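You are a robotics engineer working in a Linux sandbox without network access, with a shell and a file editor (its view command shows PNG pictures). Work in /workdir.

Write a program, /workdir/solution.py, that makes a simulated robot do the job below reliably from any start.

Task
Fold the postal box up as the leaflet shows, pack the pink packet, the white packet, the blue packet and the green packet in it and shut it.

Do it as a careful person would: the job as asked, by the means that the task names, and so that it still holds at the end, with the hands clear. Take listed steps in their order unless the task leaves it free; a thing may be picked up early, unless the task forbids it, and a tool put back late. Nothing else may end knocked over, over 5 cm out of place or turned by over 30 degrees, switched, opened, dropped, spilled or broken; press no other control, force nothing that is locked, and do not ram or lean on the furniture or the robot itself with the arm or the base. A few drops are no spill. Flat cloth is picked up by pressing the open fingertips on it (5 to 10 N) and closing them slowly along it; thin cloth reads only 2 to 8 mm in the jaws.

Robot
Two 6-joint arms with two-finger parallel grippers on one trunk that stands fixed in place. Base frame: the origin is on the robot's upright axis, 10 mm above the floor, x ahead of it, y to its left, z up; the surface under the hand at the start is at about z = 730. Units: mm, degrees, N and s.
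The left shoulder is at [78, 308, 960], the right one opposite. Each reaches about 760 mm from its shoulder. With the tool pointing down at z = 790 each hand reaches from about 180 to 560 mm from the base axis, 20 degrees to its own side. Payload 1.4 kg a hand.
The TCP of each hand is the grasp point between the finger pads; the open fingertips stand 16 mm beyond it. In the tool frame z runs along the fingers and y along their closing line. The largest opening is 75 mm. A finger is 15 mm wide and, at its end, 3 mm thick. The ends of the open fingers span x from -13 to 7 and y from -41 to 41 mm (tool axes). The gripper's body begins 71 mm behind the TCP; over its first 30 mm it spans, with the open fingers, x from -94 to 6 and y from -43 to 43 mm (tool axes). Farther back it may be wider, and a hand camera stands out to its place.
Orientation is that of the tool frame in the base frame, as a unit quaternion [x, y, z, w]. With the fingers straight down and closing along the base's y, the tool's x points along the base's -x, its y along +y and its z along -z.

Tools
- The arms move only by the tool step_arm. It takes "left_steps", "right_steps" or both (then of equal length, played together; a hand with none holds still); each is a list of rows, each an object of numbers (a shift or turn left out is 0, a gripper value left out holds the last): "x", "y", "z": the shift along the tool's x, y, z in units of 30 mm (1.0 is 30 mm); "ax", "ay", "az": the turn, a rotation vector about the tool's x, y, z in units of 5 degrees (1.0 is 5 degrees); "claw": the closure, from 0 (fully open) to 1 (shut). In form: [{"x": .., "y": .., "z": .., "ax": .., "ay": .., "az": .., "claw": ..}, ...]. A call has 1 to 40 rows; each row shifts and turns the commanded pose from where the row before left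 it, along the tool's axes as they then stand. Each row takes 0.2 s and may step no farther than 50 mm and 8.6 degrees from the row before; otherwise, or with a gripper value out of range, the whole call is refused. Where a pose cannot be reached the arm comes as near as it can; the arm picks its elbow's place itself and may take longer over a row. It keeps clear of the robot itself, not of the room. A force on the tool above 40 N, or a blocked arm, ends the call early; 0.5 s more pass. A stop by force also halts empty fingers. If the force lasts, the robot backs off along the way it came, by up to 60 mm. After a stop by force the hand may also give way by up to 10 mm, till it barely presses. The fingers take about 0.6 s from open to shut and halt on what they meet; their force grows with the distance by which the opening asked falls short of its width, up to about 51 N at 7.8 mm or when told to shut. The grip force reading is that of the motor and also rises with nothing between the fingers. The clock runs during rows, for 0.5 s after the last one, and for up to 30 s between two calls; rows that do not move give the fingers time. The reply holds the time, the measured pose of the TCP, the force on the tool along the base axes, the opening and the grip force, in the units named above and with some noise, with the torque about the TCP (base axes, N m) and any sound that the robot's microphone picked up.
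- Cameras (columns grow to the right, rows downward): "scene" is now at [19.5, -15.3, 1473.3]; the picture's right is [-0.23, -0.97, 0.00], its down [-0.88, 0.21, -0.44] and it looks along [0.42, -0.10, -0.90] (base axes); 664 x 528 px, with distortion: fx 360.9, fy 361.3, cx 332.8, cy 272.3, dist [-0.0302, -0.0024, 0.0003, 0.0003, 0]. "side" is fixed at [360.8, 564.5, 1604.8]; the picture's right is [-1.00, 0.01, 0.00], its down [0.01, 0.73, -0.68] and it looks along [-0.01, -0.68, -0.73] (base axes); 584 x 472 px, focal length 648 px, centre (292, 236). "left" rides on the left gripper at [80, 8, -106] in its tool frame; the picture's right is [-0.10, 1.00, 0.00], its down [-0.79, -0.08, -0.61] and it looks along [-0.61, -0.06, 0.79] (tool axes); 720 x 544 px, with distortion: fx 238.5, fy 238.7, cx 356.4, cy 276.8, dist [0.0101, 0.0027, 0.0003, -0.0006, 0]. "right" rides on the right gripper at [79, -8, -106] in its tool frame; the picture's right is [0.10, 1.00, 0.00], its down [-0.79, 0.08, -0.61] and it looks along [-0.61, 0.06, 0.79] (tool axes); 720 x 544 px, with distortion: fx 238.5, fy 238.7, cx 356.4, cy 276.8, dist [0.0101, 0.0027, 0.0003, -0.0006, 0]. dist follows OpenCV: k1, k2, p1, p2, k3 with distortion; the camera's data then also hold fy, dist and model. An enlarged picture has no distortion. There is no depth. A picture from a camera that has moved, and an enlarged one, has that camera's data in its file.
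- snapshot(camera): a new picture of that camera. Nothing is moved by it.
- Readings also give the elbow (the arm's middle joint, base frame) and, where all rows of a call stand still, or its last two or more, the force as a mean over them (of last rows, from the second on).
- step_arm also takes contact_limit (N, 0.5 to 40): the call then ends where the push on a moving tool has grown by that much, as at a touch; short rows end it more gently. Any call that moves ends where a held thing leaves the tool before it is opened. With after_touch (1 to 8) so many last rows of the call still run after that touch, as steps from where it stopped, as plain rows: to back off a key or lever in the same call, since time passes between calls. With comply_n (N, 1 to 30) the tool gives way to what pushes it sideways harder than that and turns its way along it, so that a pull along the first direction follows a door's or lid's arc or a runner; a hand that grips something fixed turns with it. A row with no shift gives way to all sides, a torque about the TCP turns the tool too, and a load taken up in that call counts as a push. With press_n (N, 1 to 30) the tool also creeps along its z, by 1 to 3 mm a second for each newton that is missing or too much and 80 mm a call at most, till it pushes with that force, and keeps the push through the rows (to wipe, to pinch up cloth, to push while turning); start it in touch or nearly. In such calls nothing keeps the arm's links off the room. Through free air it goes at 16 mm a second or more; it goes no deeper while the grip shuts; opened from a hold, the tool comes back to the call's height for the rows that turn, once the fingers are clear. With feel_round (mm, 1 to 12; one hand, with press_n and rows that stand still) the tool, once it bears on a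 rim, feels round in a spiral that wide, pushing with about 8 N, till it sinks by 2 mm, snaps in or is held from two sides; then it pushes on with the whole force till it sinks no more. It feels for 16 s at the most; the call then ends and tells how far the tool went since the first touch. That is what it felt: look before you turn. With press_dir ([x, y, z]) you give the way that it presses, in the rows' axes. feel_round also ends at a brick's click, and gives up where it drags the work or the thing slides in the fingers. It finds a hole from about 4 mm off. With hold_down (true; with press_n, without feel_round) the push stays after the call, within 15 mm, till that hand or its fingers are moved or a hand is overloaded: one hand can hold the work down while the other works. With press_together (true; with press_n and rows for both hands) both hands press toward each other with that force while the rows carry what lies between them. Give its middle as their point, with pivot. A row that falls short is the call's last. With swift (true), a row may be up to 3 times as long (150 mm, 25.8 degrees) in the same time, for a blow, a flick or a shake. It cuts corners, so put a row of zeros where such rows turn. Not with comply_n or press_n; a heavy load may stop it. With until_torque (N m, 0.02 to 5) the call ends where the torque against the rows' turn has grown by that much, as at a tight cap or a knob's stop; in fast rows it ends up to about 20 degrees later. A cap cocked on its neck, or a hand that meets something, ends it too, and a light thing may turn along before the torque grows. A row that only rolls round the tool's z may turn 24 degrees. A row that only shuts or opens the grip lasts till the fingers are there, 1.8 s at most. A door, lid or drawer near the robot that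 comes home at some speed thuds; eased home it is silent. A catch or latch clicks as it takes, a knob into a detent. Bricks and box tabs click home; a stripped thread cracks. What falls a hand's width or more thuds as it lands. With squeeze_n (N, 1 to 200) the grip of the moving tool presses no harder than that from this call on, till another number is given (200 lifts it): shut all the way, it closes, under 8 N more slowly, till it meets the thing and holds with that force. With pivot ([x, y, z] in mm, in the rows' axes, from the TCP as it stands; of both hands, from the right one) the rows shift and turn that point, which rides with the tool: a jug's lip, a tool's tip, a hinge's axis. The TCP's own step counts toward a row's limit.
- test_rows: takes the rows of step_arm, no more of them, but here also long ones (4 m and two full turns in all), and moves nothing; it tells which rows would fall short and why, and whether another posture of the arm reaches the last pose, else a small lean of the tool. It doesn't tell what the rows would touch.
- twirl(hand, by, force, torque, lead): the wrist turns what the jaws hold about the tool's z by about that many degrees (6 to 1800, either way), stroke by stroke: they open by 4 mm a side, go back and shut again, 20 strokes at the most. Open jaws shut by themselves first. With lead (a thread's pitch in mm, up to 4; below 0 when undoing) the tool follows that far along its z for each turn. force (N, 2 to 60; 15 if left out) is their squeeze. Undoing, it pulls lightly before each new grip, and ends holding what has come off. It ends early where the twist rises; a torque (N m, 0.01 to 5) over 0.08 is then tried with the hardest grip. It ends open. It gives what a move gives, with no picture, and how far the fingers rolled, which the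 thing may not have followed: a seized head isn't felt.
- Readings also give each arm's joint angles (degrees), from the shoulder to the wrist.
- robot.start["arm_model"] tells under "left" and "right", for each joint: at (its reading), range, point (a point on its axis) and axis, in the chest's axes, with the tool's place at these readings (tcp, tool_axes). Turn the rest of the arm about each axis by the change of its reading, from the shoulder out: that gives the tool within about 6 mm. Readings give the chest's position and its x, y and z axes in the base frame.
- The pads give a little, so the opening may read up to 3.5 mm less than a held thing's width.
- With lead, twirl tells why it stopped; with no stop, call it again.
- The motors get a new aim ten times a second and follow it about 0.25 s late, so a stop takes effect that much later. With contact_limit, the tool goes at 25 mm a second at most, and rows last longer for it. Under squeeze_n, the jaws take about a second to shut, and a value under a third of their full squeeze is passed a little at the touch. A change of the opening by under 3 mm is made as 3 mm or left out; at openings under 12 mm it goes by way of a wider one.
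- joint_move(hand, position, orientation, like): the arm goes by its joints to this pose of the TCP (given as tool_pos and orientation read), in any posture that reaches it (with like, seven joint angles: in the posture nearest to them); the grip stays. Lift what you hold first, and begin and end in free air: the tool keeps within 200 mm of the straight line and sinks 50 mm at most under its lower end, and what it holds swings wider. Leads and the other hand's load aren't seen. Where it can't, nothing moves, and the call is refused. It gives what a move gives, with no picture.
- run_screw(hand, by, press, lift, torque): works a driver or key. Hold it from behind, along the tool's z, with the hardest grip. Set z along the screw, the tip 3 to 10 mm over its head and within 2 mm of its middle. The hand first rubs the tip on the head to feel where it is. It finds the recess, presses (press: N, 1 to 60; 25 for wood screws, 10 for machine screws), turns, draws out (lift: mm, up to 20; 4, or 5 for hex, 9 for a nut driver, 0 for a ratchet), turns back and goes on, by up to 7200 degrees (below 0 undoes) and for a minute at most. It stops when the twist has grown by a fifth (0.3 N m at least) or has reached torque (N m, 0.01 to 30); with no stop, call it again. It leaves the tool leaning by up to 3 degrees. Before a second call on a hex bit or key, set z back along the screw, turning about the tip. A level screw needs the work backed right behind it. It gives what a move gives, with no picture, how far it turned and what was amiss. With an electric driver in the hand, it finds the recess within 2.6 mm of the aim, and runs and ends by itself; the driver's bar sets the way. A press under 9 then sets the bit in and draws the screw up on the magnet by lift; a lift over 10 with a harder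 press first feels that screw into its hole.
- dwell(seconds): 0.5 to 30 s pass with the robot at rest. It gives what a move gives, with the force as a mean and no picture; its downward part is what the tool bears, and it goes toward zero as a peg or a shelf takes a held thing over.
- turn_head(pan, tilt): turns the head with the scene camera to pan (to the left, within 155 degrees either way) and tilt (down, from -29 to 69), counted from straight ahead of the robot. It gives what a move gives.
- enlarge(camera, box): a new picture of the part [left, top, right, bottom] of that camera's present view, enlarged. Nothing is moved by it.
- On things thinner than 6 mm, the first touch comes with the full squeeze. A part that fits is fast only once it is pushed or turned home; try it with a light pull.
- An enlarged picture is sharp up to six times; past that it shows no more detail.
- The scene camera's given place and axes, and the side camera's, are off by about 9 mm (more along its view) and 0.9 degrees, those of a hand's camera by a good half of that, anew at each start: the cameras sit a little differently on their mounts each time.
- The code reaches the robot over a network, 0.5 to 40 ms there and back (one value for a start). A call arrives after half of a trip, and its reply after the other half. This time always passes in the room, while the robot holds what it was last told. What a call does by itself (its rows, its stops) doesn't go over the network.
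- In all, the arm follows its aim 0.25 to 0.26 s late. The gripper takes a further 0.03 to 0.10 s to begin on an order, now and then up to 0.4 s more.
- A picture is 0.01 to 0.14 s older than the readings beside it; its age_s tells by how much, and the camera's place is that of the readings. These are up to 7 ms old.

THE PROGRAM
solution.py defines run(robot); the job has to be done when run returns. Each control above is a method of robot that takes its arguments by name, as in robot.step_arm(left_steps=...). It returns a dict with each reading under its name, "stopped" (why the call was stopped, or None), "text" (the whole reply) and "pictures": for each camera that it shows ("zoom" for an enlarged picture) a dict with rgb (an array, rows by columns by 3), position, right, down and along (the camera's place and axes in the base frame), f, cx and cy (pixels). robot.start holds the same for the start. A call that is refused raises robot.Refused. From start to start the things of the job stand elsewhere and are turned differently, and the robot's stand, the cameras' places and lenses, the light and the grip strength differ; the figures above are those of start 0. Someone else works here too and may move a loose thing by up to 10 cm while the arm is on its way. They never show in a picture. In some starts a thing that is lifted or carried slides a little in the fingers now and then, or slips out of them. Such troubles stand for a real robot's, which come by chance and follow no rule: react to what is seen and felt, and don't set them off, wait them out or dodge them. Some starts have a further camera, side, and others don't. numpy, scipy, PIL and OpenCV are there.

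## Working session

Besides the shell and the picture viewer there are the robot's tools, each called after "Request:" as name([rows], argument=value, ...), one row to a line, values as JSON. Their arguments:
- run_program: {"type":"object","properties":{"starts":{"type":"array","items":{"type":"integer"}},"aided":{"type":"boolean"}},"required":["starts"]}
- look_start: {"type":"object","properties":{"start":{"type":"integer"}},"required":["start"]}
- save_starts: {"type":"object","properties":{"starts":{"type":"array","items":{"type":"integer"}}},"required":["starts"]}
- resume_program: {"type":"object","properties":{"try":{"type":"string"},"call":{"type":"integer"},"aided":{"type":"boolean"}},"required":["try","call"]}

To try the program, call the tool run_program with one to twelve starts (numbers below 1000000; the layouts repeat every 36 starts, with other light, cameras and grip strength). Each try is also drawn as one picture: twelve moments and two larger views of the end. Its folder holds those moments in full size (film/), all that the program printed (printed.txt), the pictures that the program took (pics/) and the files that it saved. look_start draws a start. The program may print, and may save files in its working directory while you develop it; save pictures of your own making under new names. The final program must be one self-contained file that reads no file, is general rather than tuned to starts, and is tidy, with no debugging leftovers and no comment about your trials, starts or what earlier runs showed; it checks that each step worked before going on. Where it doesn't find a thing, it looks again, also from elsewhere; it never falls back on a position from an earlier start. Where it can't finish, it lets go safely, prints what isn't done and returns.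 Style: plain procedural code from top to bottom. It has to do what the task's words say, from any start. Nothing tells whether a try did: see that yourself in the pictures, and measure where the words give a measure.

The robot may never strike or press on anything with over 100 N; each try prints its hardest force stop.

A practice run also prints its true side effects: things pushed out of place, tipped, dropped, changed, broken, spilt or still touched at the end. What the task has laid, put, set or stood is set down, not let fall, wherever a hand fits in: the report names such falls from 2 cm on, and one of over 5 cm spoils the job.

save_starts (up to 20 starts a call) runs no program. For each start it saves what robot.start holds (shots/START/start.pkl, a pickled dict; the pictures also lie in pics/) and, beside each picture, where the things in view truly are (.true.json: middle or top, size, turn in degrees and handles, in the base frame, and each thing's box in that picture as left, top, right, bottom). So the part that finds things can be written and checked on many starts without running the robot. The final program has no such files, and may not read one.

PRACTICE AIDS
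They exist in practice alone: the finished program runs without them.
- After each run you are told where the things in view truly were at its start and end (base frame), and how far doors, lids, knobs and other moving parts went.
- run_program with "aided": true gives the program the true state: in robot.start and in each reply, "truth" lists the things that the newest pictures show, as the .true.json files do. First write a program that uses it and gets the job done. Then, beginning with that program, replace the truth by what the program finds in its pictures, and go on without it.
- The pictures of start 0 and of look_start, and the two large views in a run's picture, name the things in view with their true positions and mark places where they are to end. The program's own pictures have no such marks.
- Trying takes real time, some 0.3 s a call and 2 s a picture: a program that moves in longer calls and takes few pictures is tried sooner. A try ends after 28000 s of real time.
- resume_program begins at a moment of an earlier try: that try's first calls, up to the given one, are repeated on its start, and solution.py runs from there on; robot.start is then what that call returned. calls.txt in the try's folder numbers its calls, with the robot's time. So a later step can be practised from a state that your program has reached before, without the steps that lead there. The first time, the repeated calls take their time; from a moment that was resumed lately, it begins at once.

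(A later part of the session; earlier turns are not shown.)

View /tmp/ends.png

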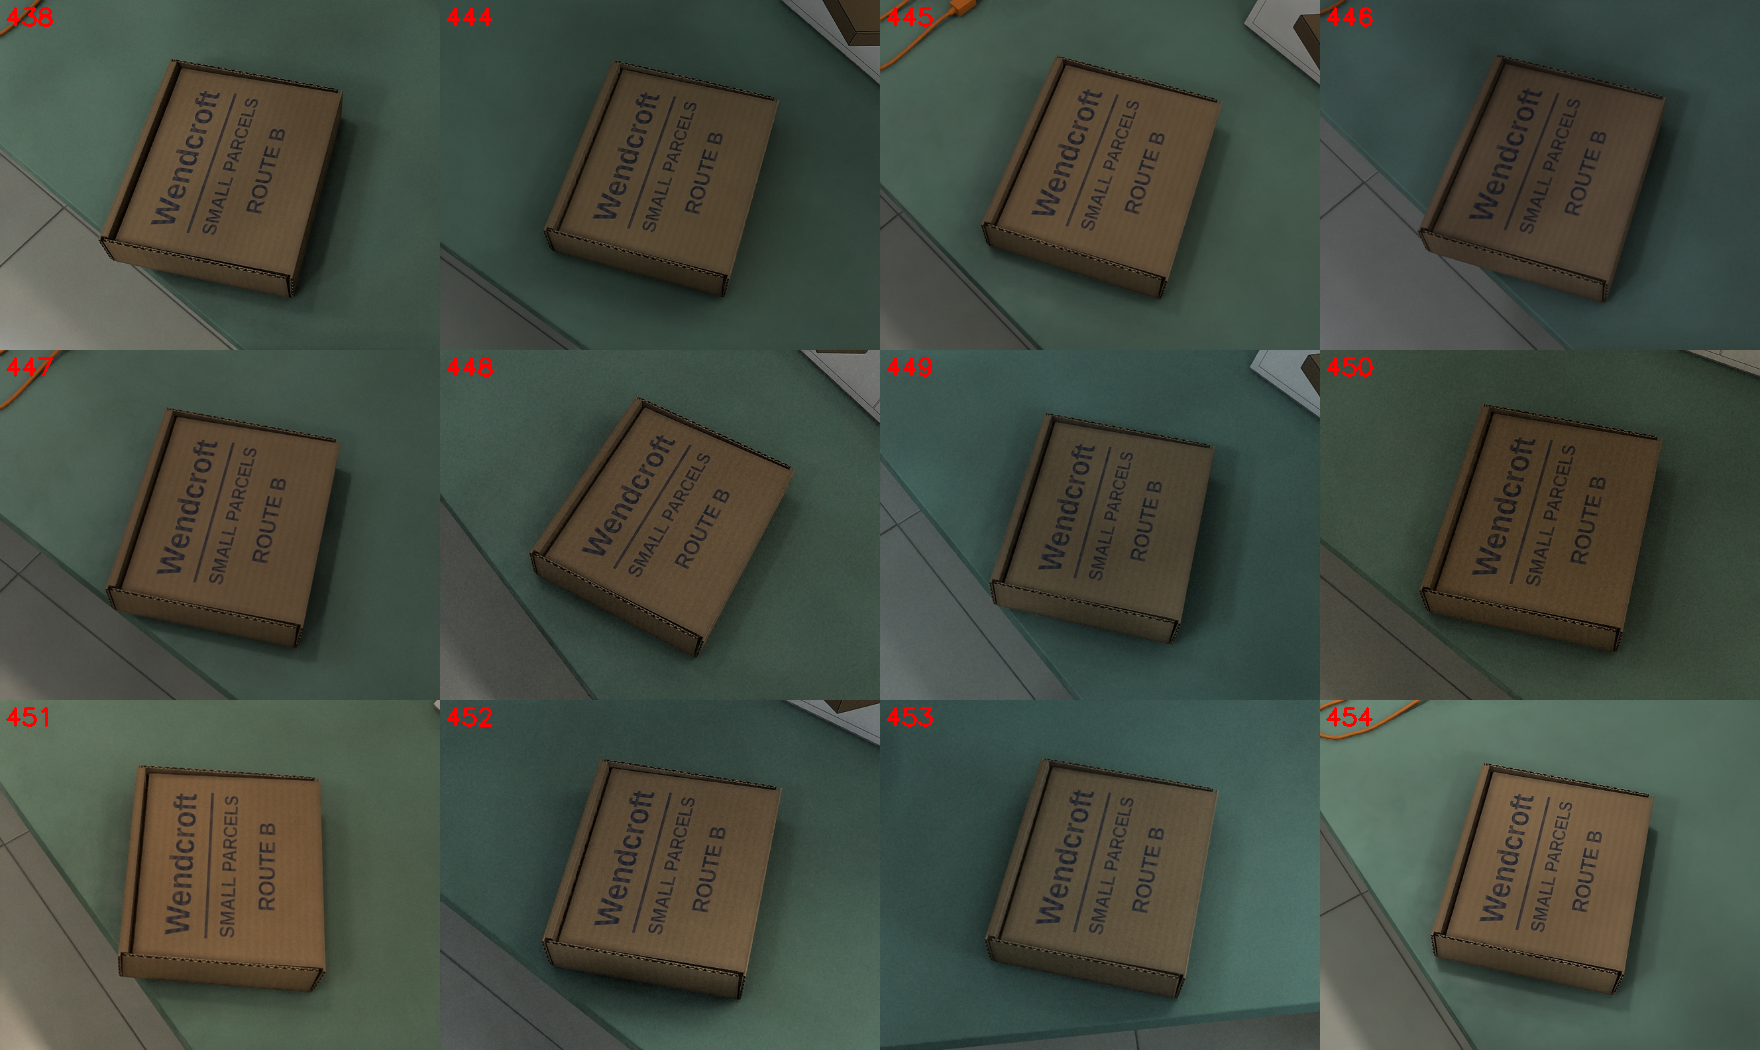

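View /workdir/runs/154_start453/film.png

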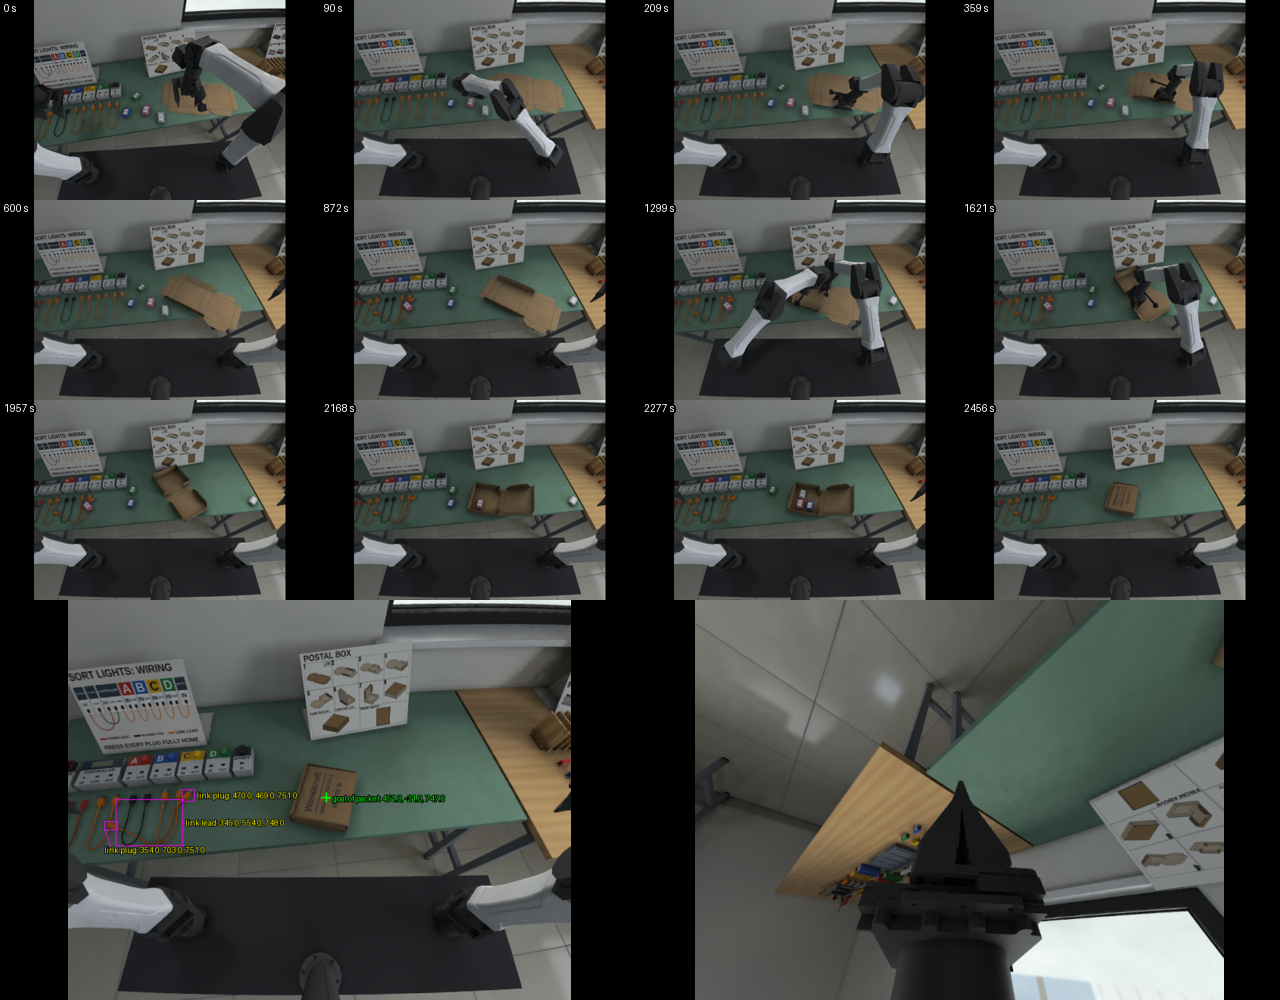

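```bash
cd /workdir && cmp solution.py dev/final_153.py && echo same && python3 - <<'E'
import cv2,numpy as np
d='runs/154_start453/pics/'
ims=[]
for n in (269,425,441,454,465,575):
    im=cv2.imread(d+f'{n}_scene.png')[170:400,0:420];im=cv2.resize(im,None,fx=2,fy=2,interpolation=cv2.INTER_CUBIC);cv2.putText(im,str(n),(5,25),0,.8,(0,0,255),2);ims.append(im)
cv2.imwrite('/tmp/c.png',np.vstack([np.hstack(ims[i:i+2]) for i in (0,2,4)]))
E
sed -n 300,425p runs/154_start453/calls.txt | tr '\n' ';'; ls runs/154_start453/pics | grep png | sort -n | awk -F_ '$1>300 && $1<500' | tr '\n' ' '; grep -n "^def carry_packet" -A45 solution.py
```

```text
same
300 548.6 s step_arm;301 550.0 s step_arm;302 552.3 s step_arm;303 557.7 s step_arm;304 557.8 s enlarge;305 563.1 s step_arm;306 568.9 s step_arm;307 570.4 s step_arm;308 572.4 s step_arm;309 573.9 s step_arm;310 575.5 s step_arm;311 576.6 s step_arm;312 578.0 s step_arm;313 579.9 s step_arm;314 581.2 s step_arm;315 582.7 s step_arm;316 584.1 s step_arm;317 585.5 s step_arm;318 587.6 s step_arm;319 589.0 s step_arm;320 591.3 s step_arm;321 596.7 s step_arm;322 596.8 s enlarge;323 600.5 s step_arm;324 604.0 s step_arm;325 605.6 s step_arm;326 607.6 s step_arm;327 609.1 s step_arm;328 610.7 s step_arm;329 611.8 s step_arm;330 613.7 s step_arm;331 615.5 s step_arm;332 616.9 s step_arm;333 618.2 s step_arm;334 619.6 s step_arm;335 621.0 s step_arm;336 623.1 s step_arm;337 624.5 s step_arm;338 626.8 s step_arm;339 632.6 s step_arm;340 632.6 s enlarge;341 635.9 s step_arm;342 639.5 s step_arm;343 641.0 s step_arm;344 643.4 s step_arm;345 644.9 s step_arm;346 646.6 s step_arm;347 647.8 s step_arm;348 649.0 s step_arm;349 650.6 s step_arm;350 651.9 s step_arm;351 653.1 s step_arm;352 654.3 s step_arm;353 655.5 s step_arm;354 656.6 s step_arm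;355 657.8 s step_arm;356 659.9 s step_arm;357 661.3 s step_arm;358 663.6 s step_arm;359 668.6 s step_arm;360 668.7 s enlarge;361 674.2 s step_arm;362 680.0 s step_arm;363 681.5 s step_arm;364 683.9 s step_arm;365 685.4 s step_arm;366 686.6 s step_arm;367 687.7 s step_arm;368 688.9 s step_arm;369 690.0 s step_arm;370 691.2 s step_arm;371 692.3 s step_arm;372 693.5 s step_arm;373 694.6 s step_arm;374 695.8 s step_arm;375 696.9 s step_arm;376 703.5 s dwell;377 705.6 s step_arm;378 707.0 s step_arm;379 709.3 s step_arm;380 714.4 s step_arm;381 714.5 s enlarge;382 744.5 s snapshot;383 746.0 s step_arm;384 750.2 s step_arm;385 750.2 s snapshot;386 752.6 s step_arm;387 755.8 s step_arm;388 767.0 s step_arm;389 775.5 s step_arm;390 784.1 s step_arm;391 792.7 s step_arm;392 798.2 s step_arm;393 799.4 s step_arm;394 800.9 s step_arm;395 803.1 s step_arm;396 806.3 s step_arm;397 806.3 s snapshot;398 808.3 s step_arm;399 812.1 s step_arm;400 812.1 s snapshot;401 814.0 s step_arm;402 817.4 s step_arm;403 828.6 s step_arm;404 837.2 s step_arm;405 841.9 s step_arm;406 843.2 s step_arm;407 845.0 s step_arm;408 845.8 s joint_move;409 848.3 s step_arm;410 848.4 s snapshot;411 850.0 s step_arm;412 854.6 s step_arm;413 854.7 s snapshot;414 856.6 s step_arm;415 859.9 s step_arm;416 863.9 s step_arm;417 865.0 s step_arm;418 866.2 s step_arm;419 868.4 s step_arm;420 872.0 s step_arm;421 872.0 s snapshot;422 873.6 s step_arm;423 874.4 s joint_move;424 878.2 s step_arm;425 880.1 s step_arm;301_zoom.png 324_zoom.png 342_zoom.png 361_zoom.png 381_zoom.png 402_zoom.png 424_zoom.png 425_scene.png 428_right.png 441_scene.png 444_left.png 454_scene.png 457_left.png 465_scene.png 475_zoom.png 1836:def carry_packet(move):
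1837-    """Where the grip fails or the packet slips out, the hand comes away empty and the next look tells the rest."""
1838-    hand, name = move["hand"], move["name"]
1839-
1840-    def holding():
1841-        return abs(S["width"][hand] - PACKETS[name][1]) < 12
1842-
1843-    if not lies_there(move):
1844-        return
1845-    go_through(move, 1, 1, 8)
1846-    set_jaws(hand, 0, squeeze_n=16)
1847-    if holding():
1848-        start = S["packets"].pop(name)
1849-        way = first_found(low_way(move, berth) for berth in (20, 9, 0))
1850-        if way is None:
1851-            S["packets"][name] = start
1852-            S["shunned"].append((hand, move["path"][4]))
1853-        elif follow(hand, joint_path([S["q"][hand], *way], 2), carrying=True) and holding():
1854-            slide(hand, S["box"] @ move["tips"][4], 5, carrying=True)
1855-            S["packets"][name] = S["box"] @ move["goal"]
1856-    set_jaws(hand, max(move["widths"][5], S["width"][hand] + 8))
1857-    slide(hand, shift(0, 0, max(78 - tip_pose(hand)[2, 3], 5)) @ tip_pose(hand))
1858-
1859-
1860-def first_contacts(packet, half, tips, way):
1861-    """How far the shut fingers go along way from each of those poses until they meet the packet,
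1862-    and by how much their push then misses its middle."""
1863-    points, way = carry(inv(packet) @ tips, FINGER_EDGES), way @ packet[:3, :3]
1864-    bounds = np.array([-half - points, half - points]) / (way + 1e-9)
1865-    enter, leave = bounds.min(0).max(-1), bounds.max(0).min(-1)
1866-    enter[enter > leave] = np.inf
1867-    return enter.min(1), np.abs(np.cross(points[np.arange(len(tips)), enter.argmin(1)], way)[:, 2])
1868-
1869-
1870-def draw_moves(name):
1871-    """Hook the shut fingertips over a packet's far edge and draw it toward an arm."""
1872-    packet, half = work_blocks()[name]
1873-    middle = np.r_[packet[:2, 3], max(2 * half[2] - 15, 7)]
1874-    rim = outline_at(S["box"])[0] * (1, 1, 0)
1875-    edges = carry(LIES, FINGER_EDGES)
1876-    lowest = edges[np.arange(len(LIES)), edges[..., 2].argmin(1)]
1877-    lies = (shift(-lowest * (0, 0, 1)) @ LIES)[norm(lowest, axis=1) < 10]
1878-    moves = []
1879-    for hand, swerve in product(SIDE, range(-75, 76, 15)):
1880-        out = (middle - foot(hand)[:3, 3]) * (1, 1, 0)
1881-        away = carry(turn(2, swerve), unit(out))
```

View /tmp/c.png

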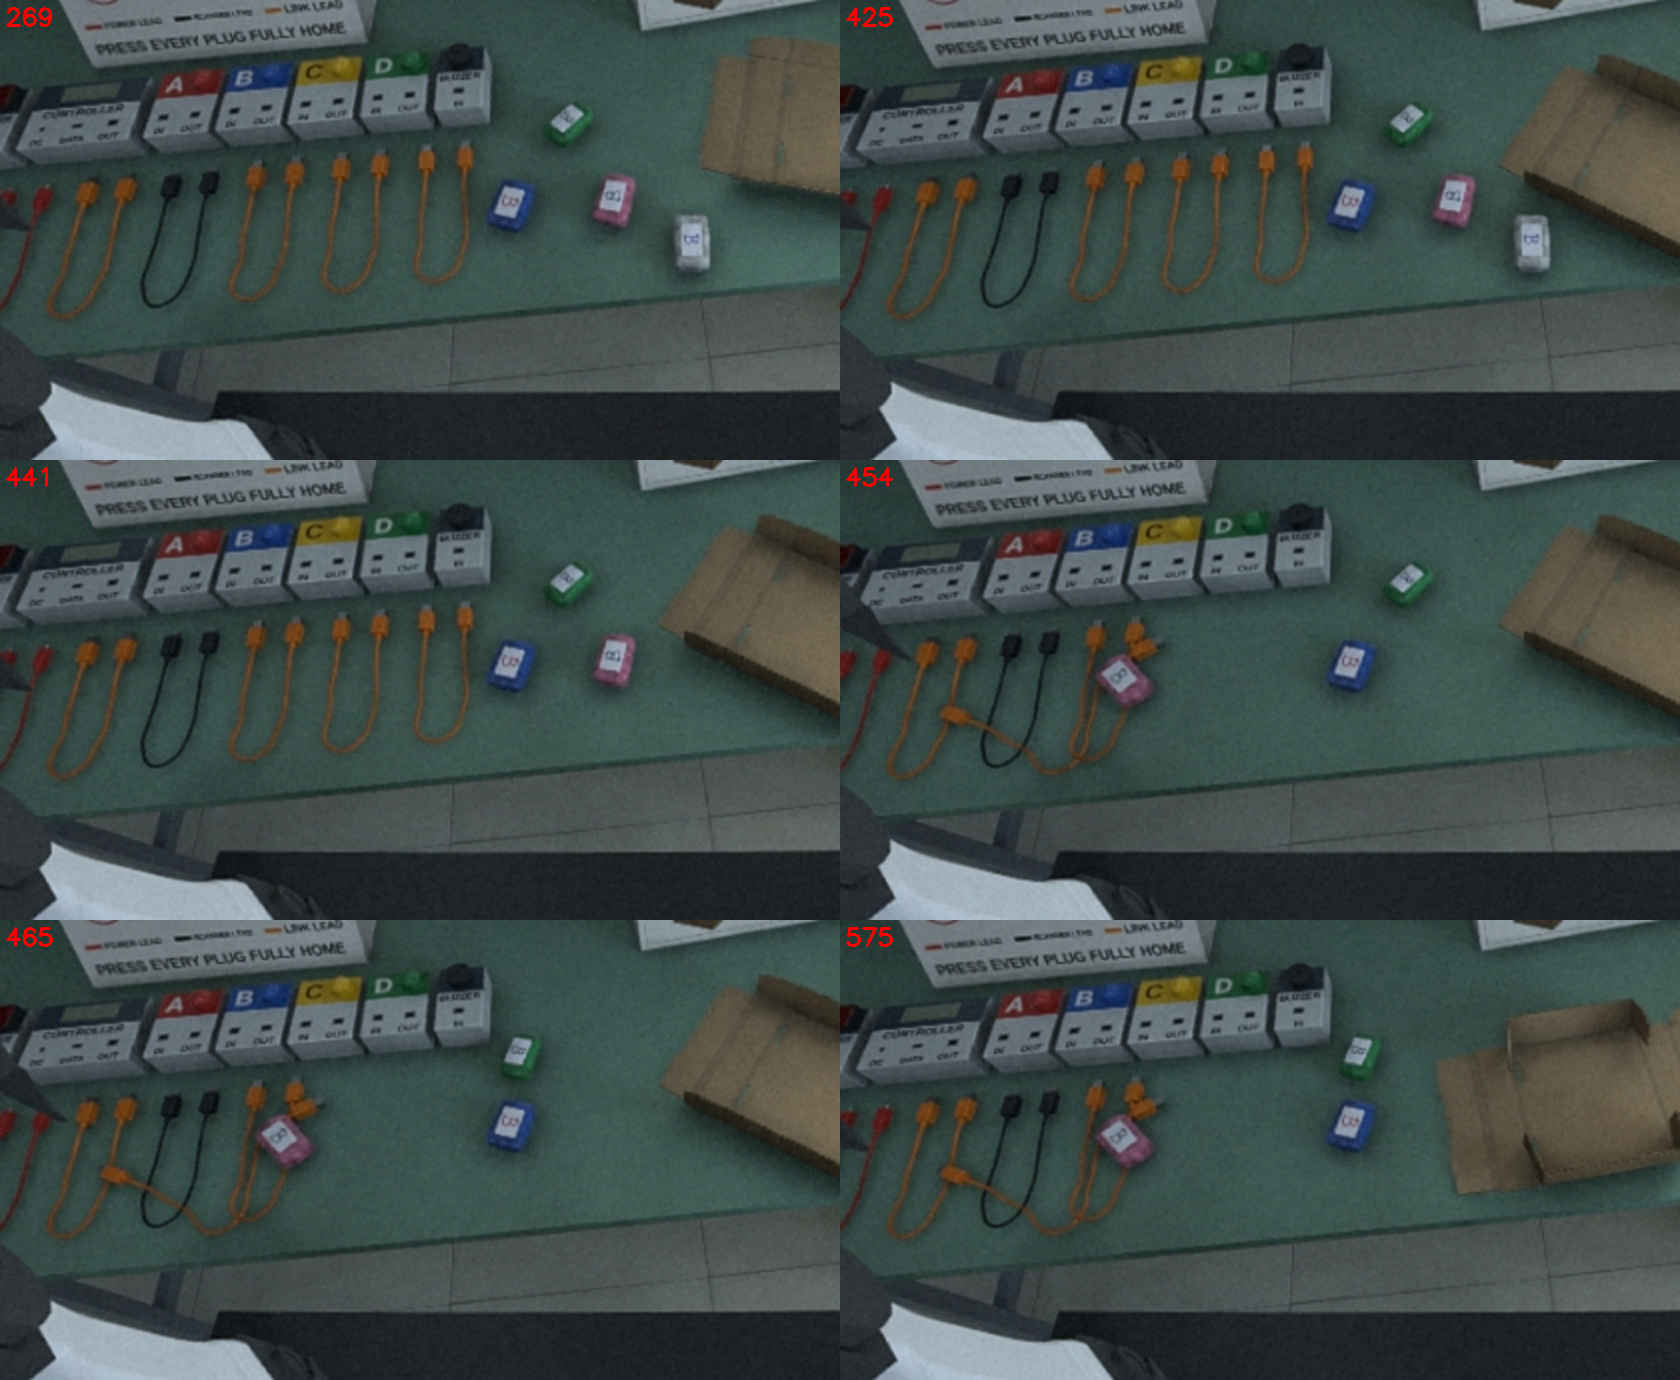

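```bash
cd /workdir && cmp solution.py dev/final_153.py && echo same; grep -n "^def " solution.py | sed -n 25,200p | awk -F'[ (]' '{print $1 $2}' | tr '\n' ' '; echo; sed -n 1735,1835p solution.py
```

```text
same
255:defpose_stack 259:deflist_edges 272:defdraw_blank 287:defpanel_hits 298:defstated_pose 306:defto_pixels 318:defsample 331:defcolour_maps 343:deffree_edges 351:deftrace_rim 378:defrim_errors 383:deffit_view 397:defedge_map 405:deflikeness 418:defhand_camera 424:deffit_arm 441:defsearch 455:defsearch_box 463:defsearch_packet 484:defsearch_leaflet 500:defread_tcp 506:deftake_readings 522:defstep_row 526:defsend 546:defplay 575:defaimed_joints 585:defforce_lead 593:deffollow 612:defslide 622:defset_jaws 640:deflist_finger_balls 655:defplaced 660:deffinger_balls 664:defrobot_balls 672:defblock_gaps 679:defball_gaps 689:defread_map 695:deftrunk_blocks 700:defpanel_blocks 709:defwork_blocks 717:defspare_room 731:defsight_gaps 738:defjoint_line 742:defjoint_path 746:deffind_way 778:defsettle 789:deftry_travel 803:deftravel 808:defpark 817:defmake_move 822:defmisgiving 827:defwithin_reach 842:defwith_room 862:defchoose 893:defbest_found 897:deffirst_found 901:defbegin_move 910:defgo_through 928:defwake 948:defscene_picture 952:defcamera_pose 956:defbox_picture 967:deffind_blank 986:deffind_leaflet 1002:defwall_behind 1009:defmap_table 1030:defview_poses 1047:defcalibrate 1069:defplausible 1080:deffit_box 1118:deflook 1147:defspot_packets 1159:deflook_at_packets 1174:defpointing 1180:deffloor_holds 1191:defstop_holds 1204:deftake_hold 1212:defleave_hold 1218:defwall_grips 1225:deftow_moves 1234:deftow 1247:defpanel_length 1252:defspan_moves 1270:deflift_moves 1281:defnip_moves 1294:defland 1311:defspan_to 1325:defleave_span 1333:deflift 1350:defnip 1362:deflist_finger_edges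 1376:defcrease_moment 1383:defpush_moves 1419:defear_moves 1430:defbear_through 1465:defpush 1478:defon_inner_wall 1482:defraise_moves 1490:defcrease_moves 1503:deffront_moves 1514:defroll_moves 1537:defrail_holds 1545:defwith_rail 1552:defseat_tabs 1565:defroll_front 1589:defhoist_moves 1607:deftwist_moves 1621:deflead_panel 1640:defback_moves 1647:defscoop_moves 1657:defswing_moves 1667:deftuck_moves 1690:defof_hand 1694:defplan_shutting 1707:defshut 1733:defis_packed 1737:deffrom_packets 1745:deffree_slots 1757:defpacket_grips 1773:defcarry_moves 1784:deftake_moves 1788:defcan_take 1794:deflow_way 1822:deflies_there 1836:defcarry_packet 1860:deffirst_contacts 1870:defdraw_moves 1900:defdraw_packet 1912:defoutline_at 1917:defstanding_room 1925:defway_to 1932:defswept_to 1940:defpackets_in_way 1945:deffree_spots 1962:defaside_move 1979:deffetch_move 1984:defshift_box 1990:defrate_place 2012:defstanding_walls 2016:defout_of_sight 2022:defbest_place 2048:defclear_room 2060:defmove_box 2072:deftry_arrange 2088:defarrange 2096:defsprings_back_to 2101:defsurvey 2121:defwith_less_roll 2126:deftwin_angle 2132:deffold_up 2159:deffold_ear 2179:defsquare_sides 2187:deffold_sides 2194:deffold_front 2234:deffold_lid_parts 2241:deffold_back 2266:defpack 2283:defpack_all 2293:defshut_lid 2313:deflet_go 2327:defpersevere 2338:deflist_steps 2348:defrun 


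def from_packets(points, but):
    """How far points lie from the nearest packet other than the one named."""
    balls = np.insert(np.reshape(points, (-1, 3)) * (1, 1, 0), 3, 0, 1)
    blocks = work_blocks()
    gaps = [block_gaps(balls, *blocks[name]) for name in S["packets"] if name != but]
    return np.min([np.full(len(balls), 999), *gaps], 0).reshape(np.shape(points)[:-1])


def free_slots(name):
    """Places in the box for a packet, clear of the others and of where the wings and the flap will go."""
    for places in (grid((-46, 24), (-44, 44), [90]), grid((-55, -38, 15, 32), (-52, -35, 35, 52), [90]),
                   grid((-40, -10, 20), (-60, -30, 0, 30, 60), (0, 90))):
        slots = flat_pose(*places.T)
        gaps = from_packets(carry(S["box"] @ slots, grid(np.linspace(-36, 36, 5), (-23, 0, 23), [0])), name).min(1)
        if gaps.max() > 5:
            break
    return slots[gaps >= min(gaps.max(), 5)]


@cache
def packet_grips(name, offs):
    """Ways to take a packet by its long sides, cheapest first: the fingertips' poses on it as they come down and once
    the jaws have squared it, and the costs. To reach farther, a leaning hand may take it offs mm from its middle."""
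    half, grips = np.array(PACKETS[name]) / 2, []
    stances = [*product((-28, -14, 0, 15, 28), [0]), *product((-42, -48, -52), offs)]
    for heading, (lean, off), roll, skew in product((0, 180), stances, (0, -12, 12), (0, -18, 18, -34, 34)):
        middle = turn(2, heading) @ shift(off, 0, 2.5 + max(0.55 * abs(roll), -42 - lean))
        lie = shift(lean / 10, 0, 0) @ turn(0, roll) @ pointing(0, lean)
        takes = shift(grid([0], np.arange(-10, 11), [0])) @ middle @ turn(2, skew) @ lie
        gaps = block_gaps(placed(takes, finger_balls(75)), shift(0, 0, half[2]), half).min(1)
        if gaps.max() > 5 and off + abs(skew) / 3 < 31 and middle[2, 3] < half[2]:
            cost = abs(lean + 5) / 4 + abs(roll) * 13 / half[2] + 0.6 * abs(skew) + off + 2 * max(12 - gaps.max(), 0)
            grips.append((takes[gaps.argmax()], middle @ lie, cost))
    return [np.array(column) for column in zip(*sorted(grips, key=lambda grip: grip[2]))]


def carry_moves(name, goals, offs=(0, 14, 24), hands=tuple(SIDE)):
    """Take a packet and set it down at one of the goals (box frame)."""
    takes, grips, costs = packet_grips(name, offs)
    start, width = inv(S["box"]) @ S["packets"][name], PACKETS[name][1]
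    lifts = shift(np.outer((45, 0, 14, 70, 0, 0, 70), (0, 0, 1)))
    return [make_move(hand, lifts @ np.array([start @ takes[i]] * 3 + [goal @ flip @ grips[i]] * 4),
                      (75, 75, width, width, width, width + 14, width + 14), ("table", "floor", name), costs[i], goal=goal, name=name)
            for hand in hands for i in np.flatnonzero(joint_room(tip_joints(hand, S["packets"][name] @ takes)) > 2)[:70]
            for goal, flip in product(goals, turn(2, (0, 180)))]


def take_moves(name):
    return [make_move(move["hand"], move["tips"][:3], 75, move["touch"], move["cost"]) for move in carry_moves(name, [EYE])[::2]]


def can_take(name):
    """For either hand, whether it can take the packet where it lies."""
    moves = take_moves(name)
    return [choose(of_hand(hand, moves)) is not None for hand in SIDE]


def low_way(move, berth):
    """Joint angles that carry the gripped packet to its goal, round things rather than over them, or None.
    The way runs through a grid of detours, heights and steps along the direct line. The raised lid gets that berth,
    and the packet counts as hanging 16 mm too low, since it may slide in the fingers."""
    hand, half = move["hand"], np.array(PACKETS[move["name"]]) / 2
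    load = placed(inv(move["tips"][4]) @ move["goal"], np.insert(grid((-1, -0.3, 0.3, 1), (-1, 0, 1), [0]) * (half - 9) - (0, 0, 5), 3, 11, 1))
    tips = tip_pose(hand, joint_line(move["path"][1], move["path"][4], 1.8))
    tips[:, 2, 3] = np.linspace(*tips[[0, -1], 2, 3], len(tips))
    detours, heights = np.arange(-100, 261, 20), np.array([14, 28, 44, 62, 76, 95, 120, 150, 180, 210, 240])
    inward = unit((foot(hand) - tips)[:, :3, 3] * (1, 1, 0))
    poses = np.array([shift(detour * inward + np.outer(heights, (0, 0, 1))[:, None]) @ tips for detour in detours])
    qs = tip_joints(hand, poses)
    blocks = {name: (pose, size + berth * (pose[2, 3] > 58)) for name, (pose, size) in work_blocks().items()}
    spare = np.array([spare_room(np.concatenate([robot_balls(hand, q, 2 * half[1]), placed(pose, load)], -2), blocks, ("table", "floor"))
                      for q, pose in zip(qs, poses)])
    direct = list(detours).index(0)
    spare[direct, :4, [0, -1]] = np.maximum(spare[direct, :4, [0, -1]], 15)
    costs = np.where((joint_room(qs) > 0) & (spare > 3), 500 + np.c_[heights] ** 2 + 100 * np.maximum(25 - spare, 0) ** 2, 1e9)
    totals, beside = np.full(costs.shape, 1e9), ndimage.generate_binary_structure(3, 1)
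    totals[direct, 0, -1] = 0
    for _ in range(3 * sum(costs.shape)):
        totals = np.minimum(totals, costs + ndimage.minimum_filter(totals, footprint=beside))
    way = [(direct, 0, 0)]
    while 0 < totals[way[-1]] < 1e9:
        way.append(min(map(tuple, np.clip(np.argwhere(beside) + way[-1], 1, costs.shape) - 1), key=totals.item))
    return [qs[cell] for cell in way] if len(way) > 1 else None


def lies_there(move):
    """Go to the move's first pose, and tell by the hand's camera whether the packet still lies where it did.
    Two cameras that keep differing are granted more and more."""
    hand, name = move["hand"], move["name"]
    park(OTHER[hand])
    begin_move(move)
    before = S["packets"][name]
    missed = spot_packets(hand, [name], 0.3)
    x, y, yaw = flat_numbers(inv(before) @ S["packets"][name])
    off = 35 if missed else max(np.hypot(x, y), 46 * abs(np.sin(np.radians(yaw))))
    S["doubts"] = 0 if off < 16 + 10 * S["doubts"] else S["doubts"] + 1
    return S["doubts"] == 0
```

```bash
cd /workdir && sed -n '689,730p;948,1029p;1912,2120p' solution.py; grep -n "^MAP\|^HUES" -A3 solution.py; cat dev/fakesurvey.py | head -40; python3 - <<'E'
import cv2,numpy as np
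d='runs/154_start453/pics/'
ims=[]
for n in ('000','006','010','011','012','100'):
    im=cv2.imread(d+f'{n}_scene.png');cv2.putText(im,n,(5,25),0,.8,(0,0,255),2);ims.append(im)
cv2.imwrite('/tmp/c.png',np.vstack([np.hstack(ims[i:i+3]) for i in (0,3)]))
E
```

```text
def read_map(name, points):
    """How far points lie within the table's edge ("table"), or from what else stands on it ("clear")."""
    cells = np.clip(np.rint((points[..., :2] - MAP[0, 0, :2]) / 10).astype(int), 0, (119, 179))
    return S[name][cells[..., 0], cells[..., 1]]


def trunk_blocks():
    """The robot's shoulder plate and the mast of its head."""
    return [(shift(40, 0, 830 - S["table_z"]), (120, 430, 30)), (shift(-30, 0, 1200 - S["table_z"]), (50, 40, 350))]


def panel_blocks(box, folds):
    blocks = {}
    for name, pose in panel_poses(box, folds).items():
        outline = np.array(PANELS[name][3])
        low, high = outline.min(0), outline.max(0)
        blocks[name] = (pose @ shift(*(low + high) / 2, CARD / 2), np.r_[(high - low) / 2, CARD / 2])
    return blocks


def work_blocks(box=None, folds=None):
    """The box's panels and the packets, as they are or as they would be."""
    blocks = panel_blocks(S["box"] if box is None else box, {**S["folds"], **(folds or {})})
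    for name, pose in S["packets"].items():
        blocks[name] = (pose @ shift(0, 0, PACKETS[name][2] / 2), np.array(PACKETS[name]) / 2)
    return blocks


def spare_room(balls, blocks, touch=()):
    """Millimetres to spare for each pose of an arm. Its fingers may meet what touch names."""
    near = balls[..., 4:, :]
    own = norm(balls[..., 11:, None, :3] - balls[..., None, :3, :3], axis=-1).min(-1) - balls[..., 11:, 3] - 55
    spare = [own.min(-1)] + [block_gaps(near, *block).min(-1) - 8 for block in trunk_blocks() + S["obstacles"]]
    gaps = {name: block_gaps(near, *block) for name, block in blocks.items()}
    gaps["table"] = near[..., 2] - near[..., 3]
    for name, gap in gaps.items():
        spare.append(1.5 * gap[..., :BODY - 4].min(-1) - 3)
        if name not in touch:
            spare.append(3 * gap[..., BODY - 4:].min(-1) - 3)
    return np.min(spare, axis=0)


def scene_picture():
    return S["robot"].snapshot(camera="scene")["pictures"]["scene"]


def camera_pose(camera):
    return S["scene"] if camera == "scene" else hand_camera(camera, S["q"][camera])


def box_picture():
    """An enlarged picture of the part of the scene camera's view that holds the box."""
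    whole = S["pictures"]["scene"]
    height, width = whole["rgb"].shape[:2]
    points = np.maximum(outline_at(S["box"])[0], (HIDDEN_UP_TO, -np.inf, 0))
    pixels = np.clip(to_pixels(whole, carry(inv(S["scene"]), points)), 0, (width, height))
    half = np.array([width, height]) / 2 * np.clip(((np.ptp(pixels, axis=0) + 44) / (width, height)).max(), 0.2, 0.95)
    middle = np.clip((pixels.min(0) + pixels.max(0)) / 2, half + 1, (width - 2, height - 2) - half)
    return S["robot"].enlarge(camera="scene", box=np.r_[middle - half, middle + half].astype(int).tolist())["pictures"]["zoom"]


def find_blank():
    """Find the flat blank. It also tells how high over the table the scene camera is, and how it is tilted."""
    for pan in (0, -20, 20):
        S["robot"].turn_head(pan=pan, tilt=62)
        picture = scene_picture()
        stated = stated_pose(picture)
        S["scene"], S["box"] = shift(0, 0, -S["table_z"]) @ stated, EYE
        S["box"], agreement = search_box(picture, colour_maps(picture),
                                         grid(np.arange(200, 700, 40), np.arange(-480, 481, 40), np.arange(0, 360, 15)))
        if agreement > 0.35:
            view, _ = fit_view(box_picture(), inv(S["scene"]) @ S["box"], (24, 16, 10, 6, 4, 3))
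            scene = turn(2, flat_numbers(stated @ view)[2]) @ inv(view)
            S["table_z"] = stated[2, 3] - scene[2, 3]
            scene[:2, 3] = stated[:2, 3]
            S["scene"], S["box"] = scene, scene @ view
            return
    raise GiveUp("the flat box is not in sight")


def find_leaflet():
    """Where a parked arm may hide the leaflet, the arms swing aside for another look."""
    finds = []
    for swing in (PARKED[0], -100, 10):
        for hand in SIDE:
            follow(hand, joint_line(S["want"][hand], np.r_[swing, PARKED[1:]], 4)[1:])
        picture = scene_picture()
        finds.append(search_leaflet(picture, colour_maps(picture)))
        if finds[-1][1] > 1.1:
            break
    park(*SIDE)
    leaflet = max(finds, key=lambda find: find[1])[0]
    S["obstacles"] = [(leaflet @ turn(0, 60) @ shift(0, 152, -60), (210, 152, 60))]
    return leaflet


def wall_behind(leaflet):
    """A block for the wall along the table's far edge, with what juts out of it."""
    points = MAP[S["table"] > 0]
    facing = min((leaflet @ turn(2, yaw) for yaw in range(-20, 21)), key=lambda pose: np.ptp(carry(inv(pose), points)[:, 1]))
    return facing @ shift(0, carry(inv(facing), points)[:, 1].max() + 440, 0), (1500, 500, 1000)


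def map_table(leaflet, picture):
    """Find the table's edge, and whatever else is in the way on the table."""
    maps = colour_maps(picture)
    cells, view = MAP.reshape(-1, 3), inv(S["scene"])
    thin = cv2.dilate(cv2.morphologyEx(maps["light"], cv2.MORPH_BLACKHAT, np.ones((7, 7))), np.ones((3, 3))) > 0.2
    green = ndimage.binary_opening(sample(maps["table"] * ~thin, to_pixels(picture, carry(view, MAP))) > 0.5)
    # The line of sight to each cell, as a string of balls.
    sights = np.insert(cells + (S["scene"][:3, 3] - cells) * np.r_[0, 0.02, 0.1:0.8:0.05][:, None, None], 3, 18, -1)
    work = np.any([block_gaps(sights[:2], *block).min(0) < 0 for block in work_blocks().values()], 0).reshape(green.shape)
    hidden = np.any([ball_gaps(sights[2:], robot_balls(hand, S["q"][hand], 75)[:BODY + 8]).min(0) < 15 for hand in SIDE]
                    + [block_gaps(sights, *trunk_blocks()[0]).min(0) < 0], 0).reshape(green.shape)
    parts, _ = ndimage.label(green | work)
    free = (parts == np.bincount(parts[work]).argmax()) & green | (block_gaps(np.insert(MAP, 3, 40, -1), *work_blocks()["floor"]) < 0)
    table = cv2.fillConvexPoly(np.zeros(free.shape, np.uint8), cv2.convexHull(cv2.findNonZero(np.uint8(free))), 1) > 0
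    S["table"] = 10 * (ndimage.distance_transform_edt(table) - ndimage.distance_transform_edt(~table))
    things = (S["table"] > 25) & ~(green | work | hidden)
    things |= (block_gaps(sights[0], leaflet @ shift(0, 97, 0), (192, 79, 1)) < 0).reshape(free.shape)
    S["clear"] = 10 * ndimage.distance_transform_edt(~things)
    S["obstacles"].append(wall_behind(leaflet))


def outline_at(boxes):
    """Points along the edges of the box's panels, for each of those box poses."""
    return carry(np.reshape(boxes, (-1, 4, 4)), (pose_stack(EYE, S["folds"])[EDGE_PANEL] @ EDGES)[::5, :3, 3])


def standing_room(boxes):
    """Millimetres that the box has to spare at each pose: from other things, the robot and the table's edge."""
    points = outline_at(boxes)
    from_trunk = np.where(points[..., 2] > 25, points[..., 0] - 175, np.abs(points[..., :2]).max(-1) - 95)
    gaps = np.minimum(read_map("clear", points) - 18, from_trunk)
    return np.minimum(gaps.min(1), read_map("table", carry(boxes, [(0, 0, 0), (-70, 0, 0)])).min(1) - 65)


def way_to(goal):
    """Box poses from here to goal: along the straight line, or bowed to one side where that lacks room."""
    line = np.array([S["box"]] + between(S["box"], goal, 25, 5))
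    bulge = np.outer(np.sin(np.linspace(0, np.pi, len(line))), (0, 1, 0))
    return max((line @ shift(bow * bulge) for bow in (0, 25, -25, 50)), key=lambda way: min(standing_room(way[1:]).min(), 0))


def swept_to(goal):
    """Balls for the room that the box takes on its way to goal."""
    way = way_to(goal)[1:]
    inner = carry(way, grid((-200, -130, -60, 0, 60), (-60, 0, 60), [0]))
    radii = np.r_[np.minimum(7 * np.arange(1, len(way)), 14), 24]
    return np.insert(np.concatenate([outline_at(way), inner], 1), 3, np.c_[radii], 2).reshape(-1, 4)


def packets_in_way(balls):
    blocks = work_blocks()
    return [name for name in S["packets"] if not is_packed(name) and block_gaps(balls, *blocks[name]).min() < 0]


def free_spots(name, balls):
    """Spots on the table for a packet that are clear of the balls, and what each costs either hand."""
    spots = S["spots"][from_packets(S["spots"], name) > 62]
    handy = np.interp(cdist(spots, swept_to(flat_pose(*HANDY))[::3, :3]).min(1), (50, 170, 400), (20, -5, 10))
    handy += norm(spots - S["packets"][name][:3, 3], axis=1) / 50
    costs = []
    for hand in SIDE:
        ways = (foot(hand)[:3, 3] - spots) * (1, 1, 0)
        arm = np.insert(spots + [share * ways + (0, 0, z) for share, z in ((0, 60), (0, 150), (0.2, 280), (0.5, 330))], 3, 0, -1)
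        cramped = np.interp(np.min([block_gaps(arm, *block) for block in S["obstacles"]], (0, 1)), (40, 130), (60, 0))
        costs.append(handy + cramped + np.interp(norm(ways, axis=1), (200, 300, 560, 660, 680), (40, 0, 0, 25, 99)))
    costs = np.array(costs)
    spots, costs = spots[costs.min(0) < 70], costs[:, costs.min(0) < 70]
    free = ball_gaps(np.insert(spots, 3, 45, 1), balls[balls[:, 2] - balls[:, 3] < 45]) > 0
    return spots[free], costs[:, free]


def aside_move(name, balls):
    """The best way to put a packet down clear of the balls."""
    spots, all_costs = free_spots(name, balls)
    for _ in range(3):
        moves = []
        for (hand, costs), _ in product(zip(SIDE, all_costs), range(4)):
            if (costs < 70).any():
                i = costs.argmin()
                x, y = spots[i, :2] - foot(hand)[:2, 3]
                place = inv(S["box"]) @ flat_pose(*spots[i, :2], np.degrees(np.arctan2(y, x)))
                moves += [{**move, "cost": move["cost"] + costs[i]} for move in carry_moves(name, [place], hands=[hand])]
                costs[norm(spots - spots[i], axis=1) < 60] = np.inf
        if move := choose(moves):
            return move
    return None


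def fetch_move(name):
    """The best way to lay a packet somewhere else beside the box."""
    return aside_move(name, np.vstack([swept_to(S["box"]), S["packets"][name][:, 3]]))


def shift_box(pose):
    """Note that the box, with what is packed in it, now stands at pose."""
    S["packets"] = {name: pose @ inv(S["box"]) @ own if is_packed(name) else own for name, own in S["packets"].items()}
    S["box"] = pose


def rate_place(plan, goal, needed, takers):
    """How well plan() would do with the box at goal, and the room that has to be cleared of packets for it.
    As a last resort the box shoves a packet aside that no hand can move."""
    here, packets, swept = S["box"], S["packets"], swept_to(goal)
    best, shoved = (-99, swept), set(packets_in_way(swept)) - {needed}
    for gone in () if needed in packets_in_way(swept - (0, 0, 0, 12)) else (set(packets), shoved):
        S["packets"] = {name: pose for name, pose in packets.items() if name not in gone or name == needed or is_packed(name)}
        shift_box(goal)
        move = plan()
        S["box"], S["packets"] = here, packets
        if not move:
            break
        balls = np.vstack([swept, move["balls"].reshape(-1, 4) + (0, 0, 0, 12)])
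        blocking = gone & set(packets_in_way(balls)) - {needed}
        stuck = {name for name in blocking if (free_spots(name, balls)[1][takers[name]] < 60).any(0).sum() < 30 * len(blocking) - 22}
        if stuck <= shoved:
            best = max(best, (min(move["score"], 50) - 8 * len(blocking) - 20 * len(stuck), balls), key=lambda option: option[0])
        if blocking == shoved:
            break
    return best


def standing_walls():
    return [name for name in ("left side", "right side", "front") if S["folds"][name] > 52]


def out_of_sight(boxes):
    """A cost for box poses at which the scene camera cannot see all four ears."""
    corners = carry(boxes, grid((-140, 140), (-110, 110), [0]))
    return np.interp(HIDDEN_UP_TO - corners[..., 0].min(-1), (-10, 50), (0, 30))


def best_place(plan, needed):
    """The rating of the box pose at which plan() does best, that pose, and the room to clear for it.
    Poses are tried far apart at first, and then round the best so far."""
    places = HANDY + grid(np.arange(-120, 161, 20), np.arange(-220, 161, 20), np.arange(-48, 25, 6))
    places = np.vstack([flat_numbers(S["box"]), places[(standing_room(flat_pose(*places.T)) > 0) & bool(standing_walls())]])
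    boxes, scaled = flat_pose(*places.T), places * (1, 0.6, 3)
    corners = read_map("table", carry(boxes, grid((-90, 90), (-105, 105), [0]))).min(1)
    costs = 0.15 * np.maximum(10 - corners, 0) + 0.04 * norm(scaled - HANDY * (1, 0.6, 3), axis=1) + out_of_sight(boxes)
    crowding = sum(cdist(carry(boxes, [(40, 0, 0)])[:, 0], [pose[:3, 3]])[:, 0] < 190 for pose in S["packets"].values())
    takers = {name: can_take(name) for name in S["packets"] if not is_packed(name)}
    ratings, rooms, untried = {}, {}, np.full(len(places), 200.0)
    while len(ratings) < 70 and untried.max() > 0 and max(ratings.values(), default=0) < 42 - len(ratings) / 4:
        best = max(ratings, key=ratings.get, default=0)
        near_best = len(ratings) % 20 > 11 and ratings[best] > -50
        pull = 3 * costs + 12 * crowding + near_best * norm(scaled - scaled[best], axis=1) * 0.9
        i = np.where(untried > 0, untried - pull, -np.inf).argmax() if ratings else 0
        room = standing_room(way_to(boxes[i]))
        untried[i] = 0
        if (squeeze := max(min(room[0], 0) - room.min(), 0)) < 11:
            untried = np.minimum(untried, norm(scaled - scaled[i], axis=1))
            rating, rooms[i] = rate_place(plan, boxes[i], needed, takers)
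            ratings[i] = rating - costs[i] - 2 * squeeze - 4 * (i > 0)
    best = max(ratings, key=ratings.get)
    return ratings[best] + costs[0], boxes[best], rooms[best]


def clear_room(balls, needed):
    for _ in range(10):
        look_at_packets()
        names = [name for name in packets_in_way(balls) if name != needed]
        if move := first_found(aside_move(name, balls) for name in names):
            carry_packet(move)
        elif move := first_found(choose(draw_moves(name)) for name in names if not any(can_take(name))):
            draw_packet(move)
        else:
            break


def move_box(goal):
    """Tow the box to goal by one of its standing walls, if need be in stages."""
    for _ in range(4):
        way = inv(S["box"]) @ way_to(goal)
        if norm(flat_numbers(way[-1]) * (1, 1, 3)) < 12:
            break
        move = first_found(choose(tow_moves(standing_walls(), way[1:int(share * len(way)) + 2])) for share in (1, 0.6, 0.3))
        if move:
            tow(move)
            look(move["name"])


def try_arrange(plan, fair=25, needed=None):
    """The move that plan() chooses, if any. Where it finds none that rates fair, the box is first given a better place,
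    and packets other than the one needed are set aside."""
    move = plan()
    for _ in range(3):
        if move and move["score"] - out_of_sight(S["box"]) * (len(standing_walls()) > 1) > fair:
            break
        rating, goal, room = best_place(plan, needed)
        if rating < (move["score"] - 6 if move else min(fair - 40, -50)):
            break
        clear_room(room, needed)
        move_box(goal)
        move, fair = plan(), min(fair, rating - 10)
    return move


def arrange(plan, fair=25):
    if move := try_arrange(plan, fair):
        return move
    raise GiveUp("the arms find no room for the next step")


# ---------------------------------------------------------------- the job, step by step

def springs_back_to(bent):
    """About where a crease comes to rest after it was bent that far."""
    return max(0.6 * (bent - 13), 0)


def survey(robot):
    """The arms are measured against the blank, so all is done again if that was moved meanwhile."""
    wake(robot)
    for attempt in range(4):
        S["cal"] = dict.fromkeys(SIDE, CAL_MEAN)
        find_blank()
        leaflet = find_leaflet()
        spot_packets("scene", PACKETS)
        map_table(leaflet, scene_picture())
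        measured = all(calibrate(hand, attempt) for hand in SIDE)
        view, _ = fit_view(box_picture(), inv(S["scene"]) @ S["box"], (24, 16, 10, 6, 4, 3))
        moved = flat_numbers(inv(S["box"]) @ S["scene"] @ view)
        if measured and norm(moved * (1, 1, 3)) < 3:
            look_at_packets()
            spots = MAP[(S["table"] > 50) & (S["clear"] > 49) & (MAP[..., 0] > 230)]
            S["spots"] = spots[sight_gaps(S["scene"], spots, BODY) > 12]
            return
    raise GiveUp("the hands' cameras cannot be matched with the flat box")


327:HUES = {"table": (0, 0, 0.15, -1.3), "card": (0.44, 0.17, 0.18, -1.5), "white": (0.24, -0.15, 0.13, -0.1),
328-        "pink": (0.72, -0.3, 0.28, -1.5), "blue": (-0.2, -0.7, 0.45, -1.5), "green": (-0.6, 0.38, 0.48, -1.5)}
329-
330-
--
686:MAP = grid(np.arange(-200, 1000, 10), np.arange(-900, 900, 10), [0]).reshape(120, 180, 3)
687-
688-
689-def read_map(name, points):
import json
def fake_survey(s):
    p_=f'/workdir/dev/sv_{s}.pkl'
    if os.path.exists(p_): S.update(pickle.load(open(p_,'rb')),doubts=0,shunned=[],locked={});return
    st=pickle.load(open(f'/workdir/shots/{s}/start.pkl','rb'))
    th=json.load(open(f'/workdir/shots/{s}/pics/000_side.true.json'))['things']+json.load(open(f'/workdir/shots/{s}/pics/000_scene.true.json'))['things']
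    r=S.get('robot');S.clear();S.update(robot=r,q={},width={},unsure=set(),shunned=[],cal=dict.fromkeys(SIDE,CAL_MEAN));truth_state(th);B=S['box'];S['table_z']=truebox(th)[0][2]-1.5
    S['folds']=dict.fromkeys(CREASES,0.);take_readings(st);S.pop('reply')
    p=S['scene_picture']=st['pictures']['scene'];S['scene']=shift(0,0,-740)@stated_pose(p);S['box']=flat_pose(400,0,0);maps=colour_maps(p)
    b,sc=search_box(p,maps,flat_numbers(B)+grid((-20,0,20),(-20,0,20),(0,)))
    view,tr=fit_view(p,inv(S['scene'])@b,(12,8,5,4,3));S['scene']=B@inv(view);S['box']=B
    a=search_leaflet(p,maps);sc=S['scene'];p2=st['pictures']['side'];S['scene']=shift(0,0,-S['table_z'])@stated_pose(p2);b=search_leaflet(p2,colour_maps(p2));S['scene']=sc
    print(s,f'{a[1]:.2f} {b[1]:.2f} {norm((a[0]-b[0])[:3,3]):.0f}',end=' | ');map_table(max(a,b,key=lambda x:x[1])[0],p)
    S['q']=dict.fromkeys(SIDE,PARKED);S['want']=dict(S['q']);S['aim']={h:foot(h)@arm_frames(h,PARKED)[-1] for h in SIDE};S['things']=th
    pickle.dump({k:v for k,v in S.items() if k!='robot'},open(p_,'wb'))
```

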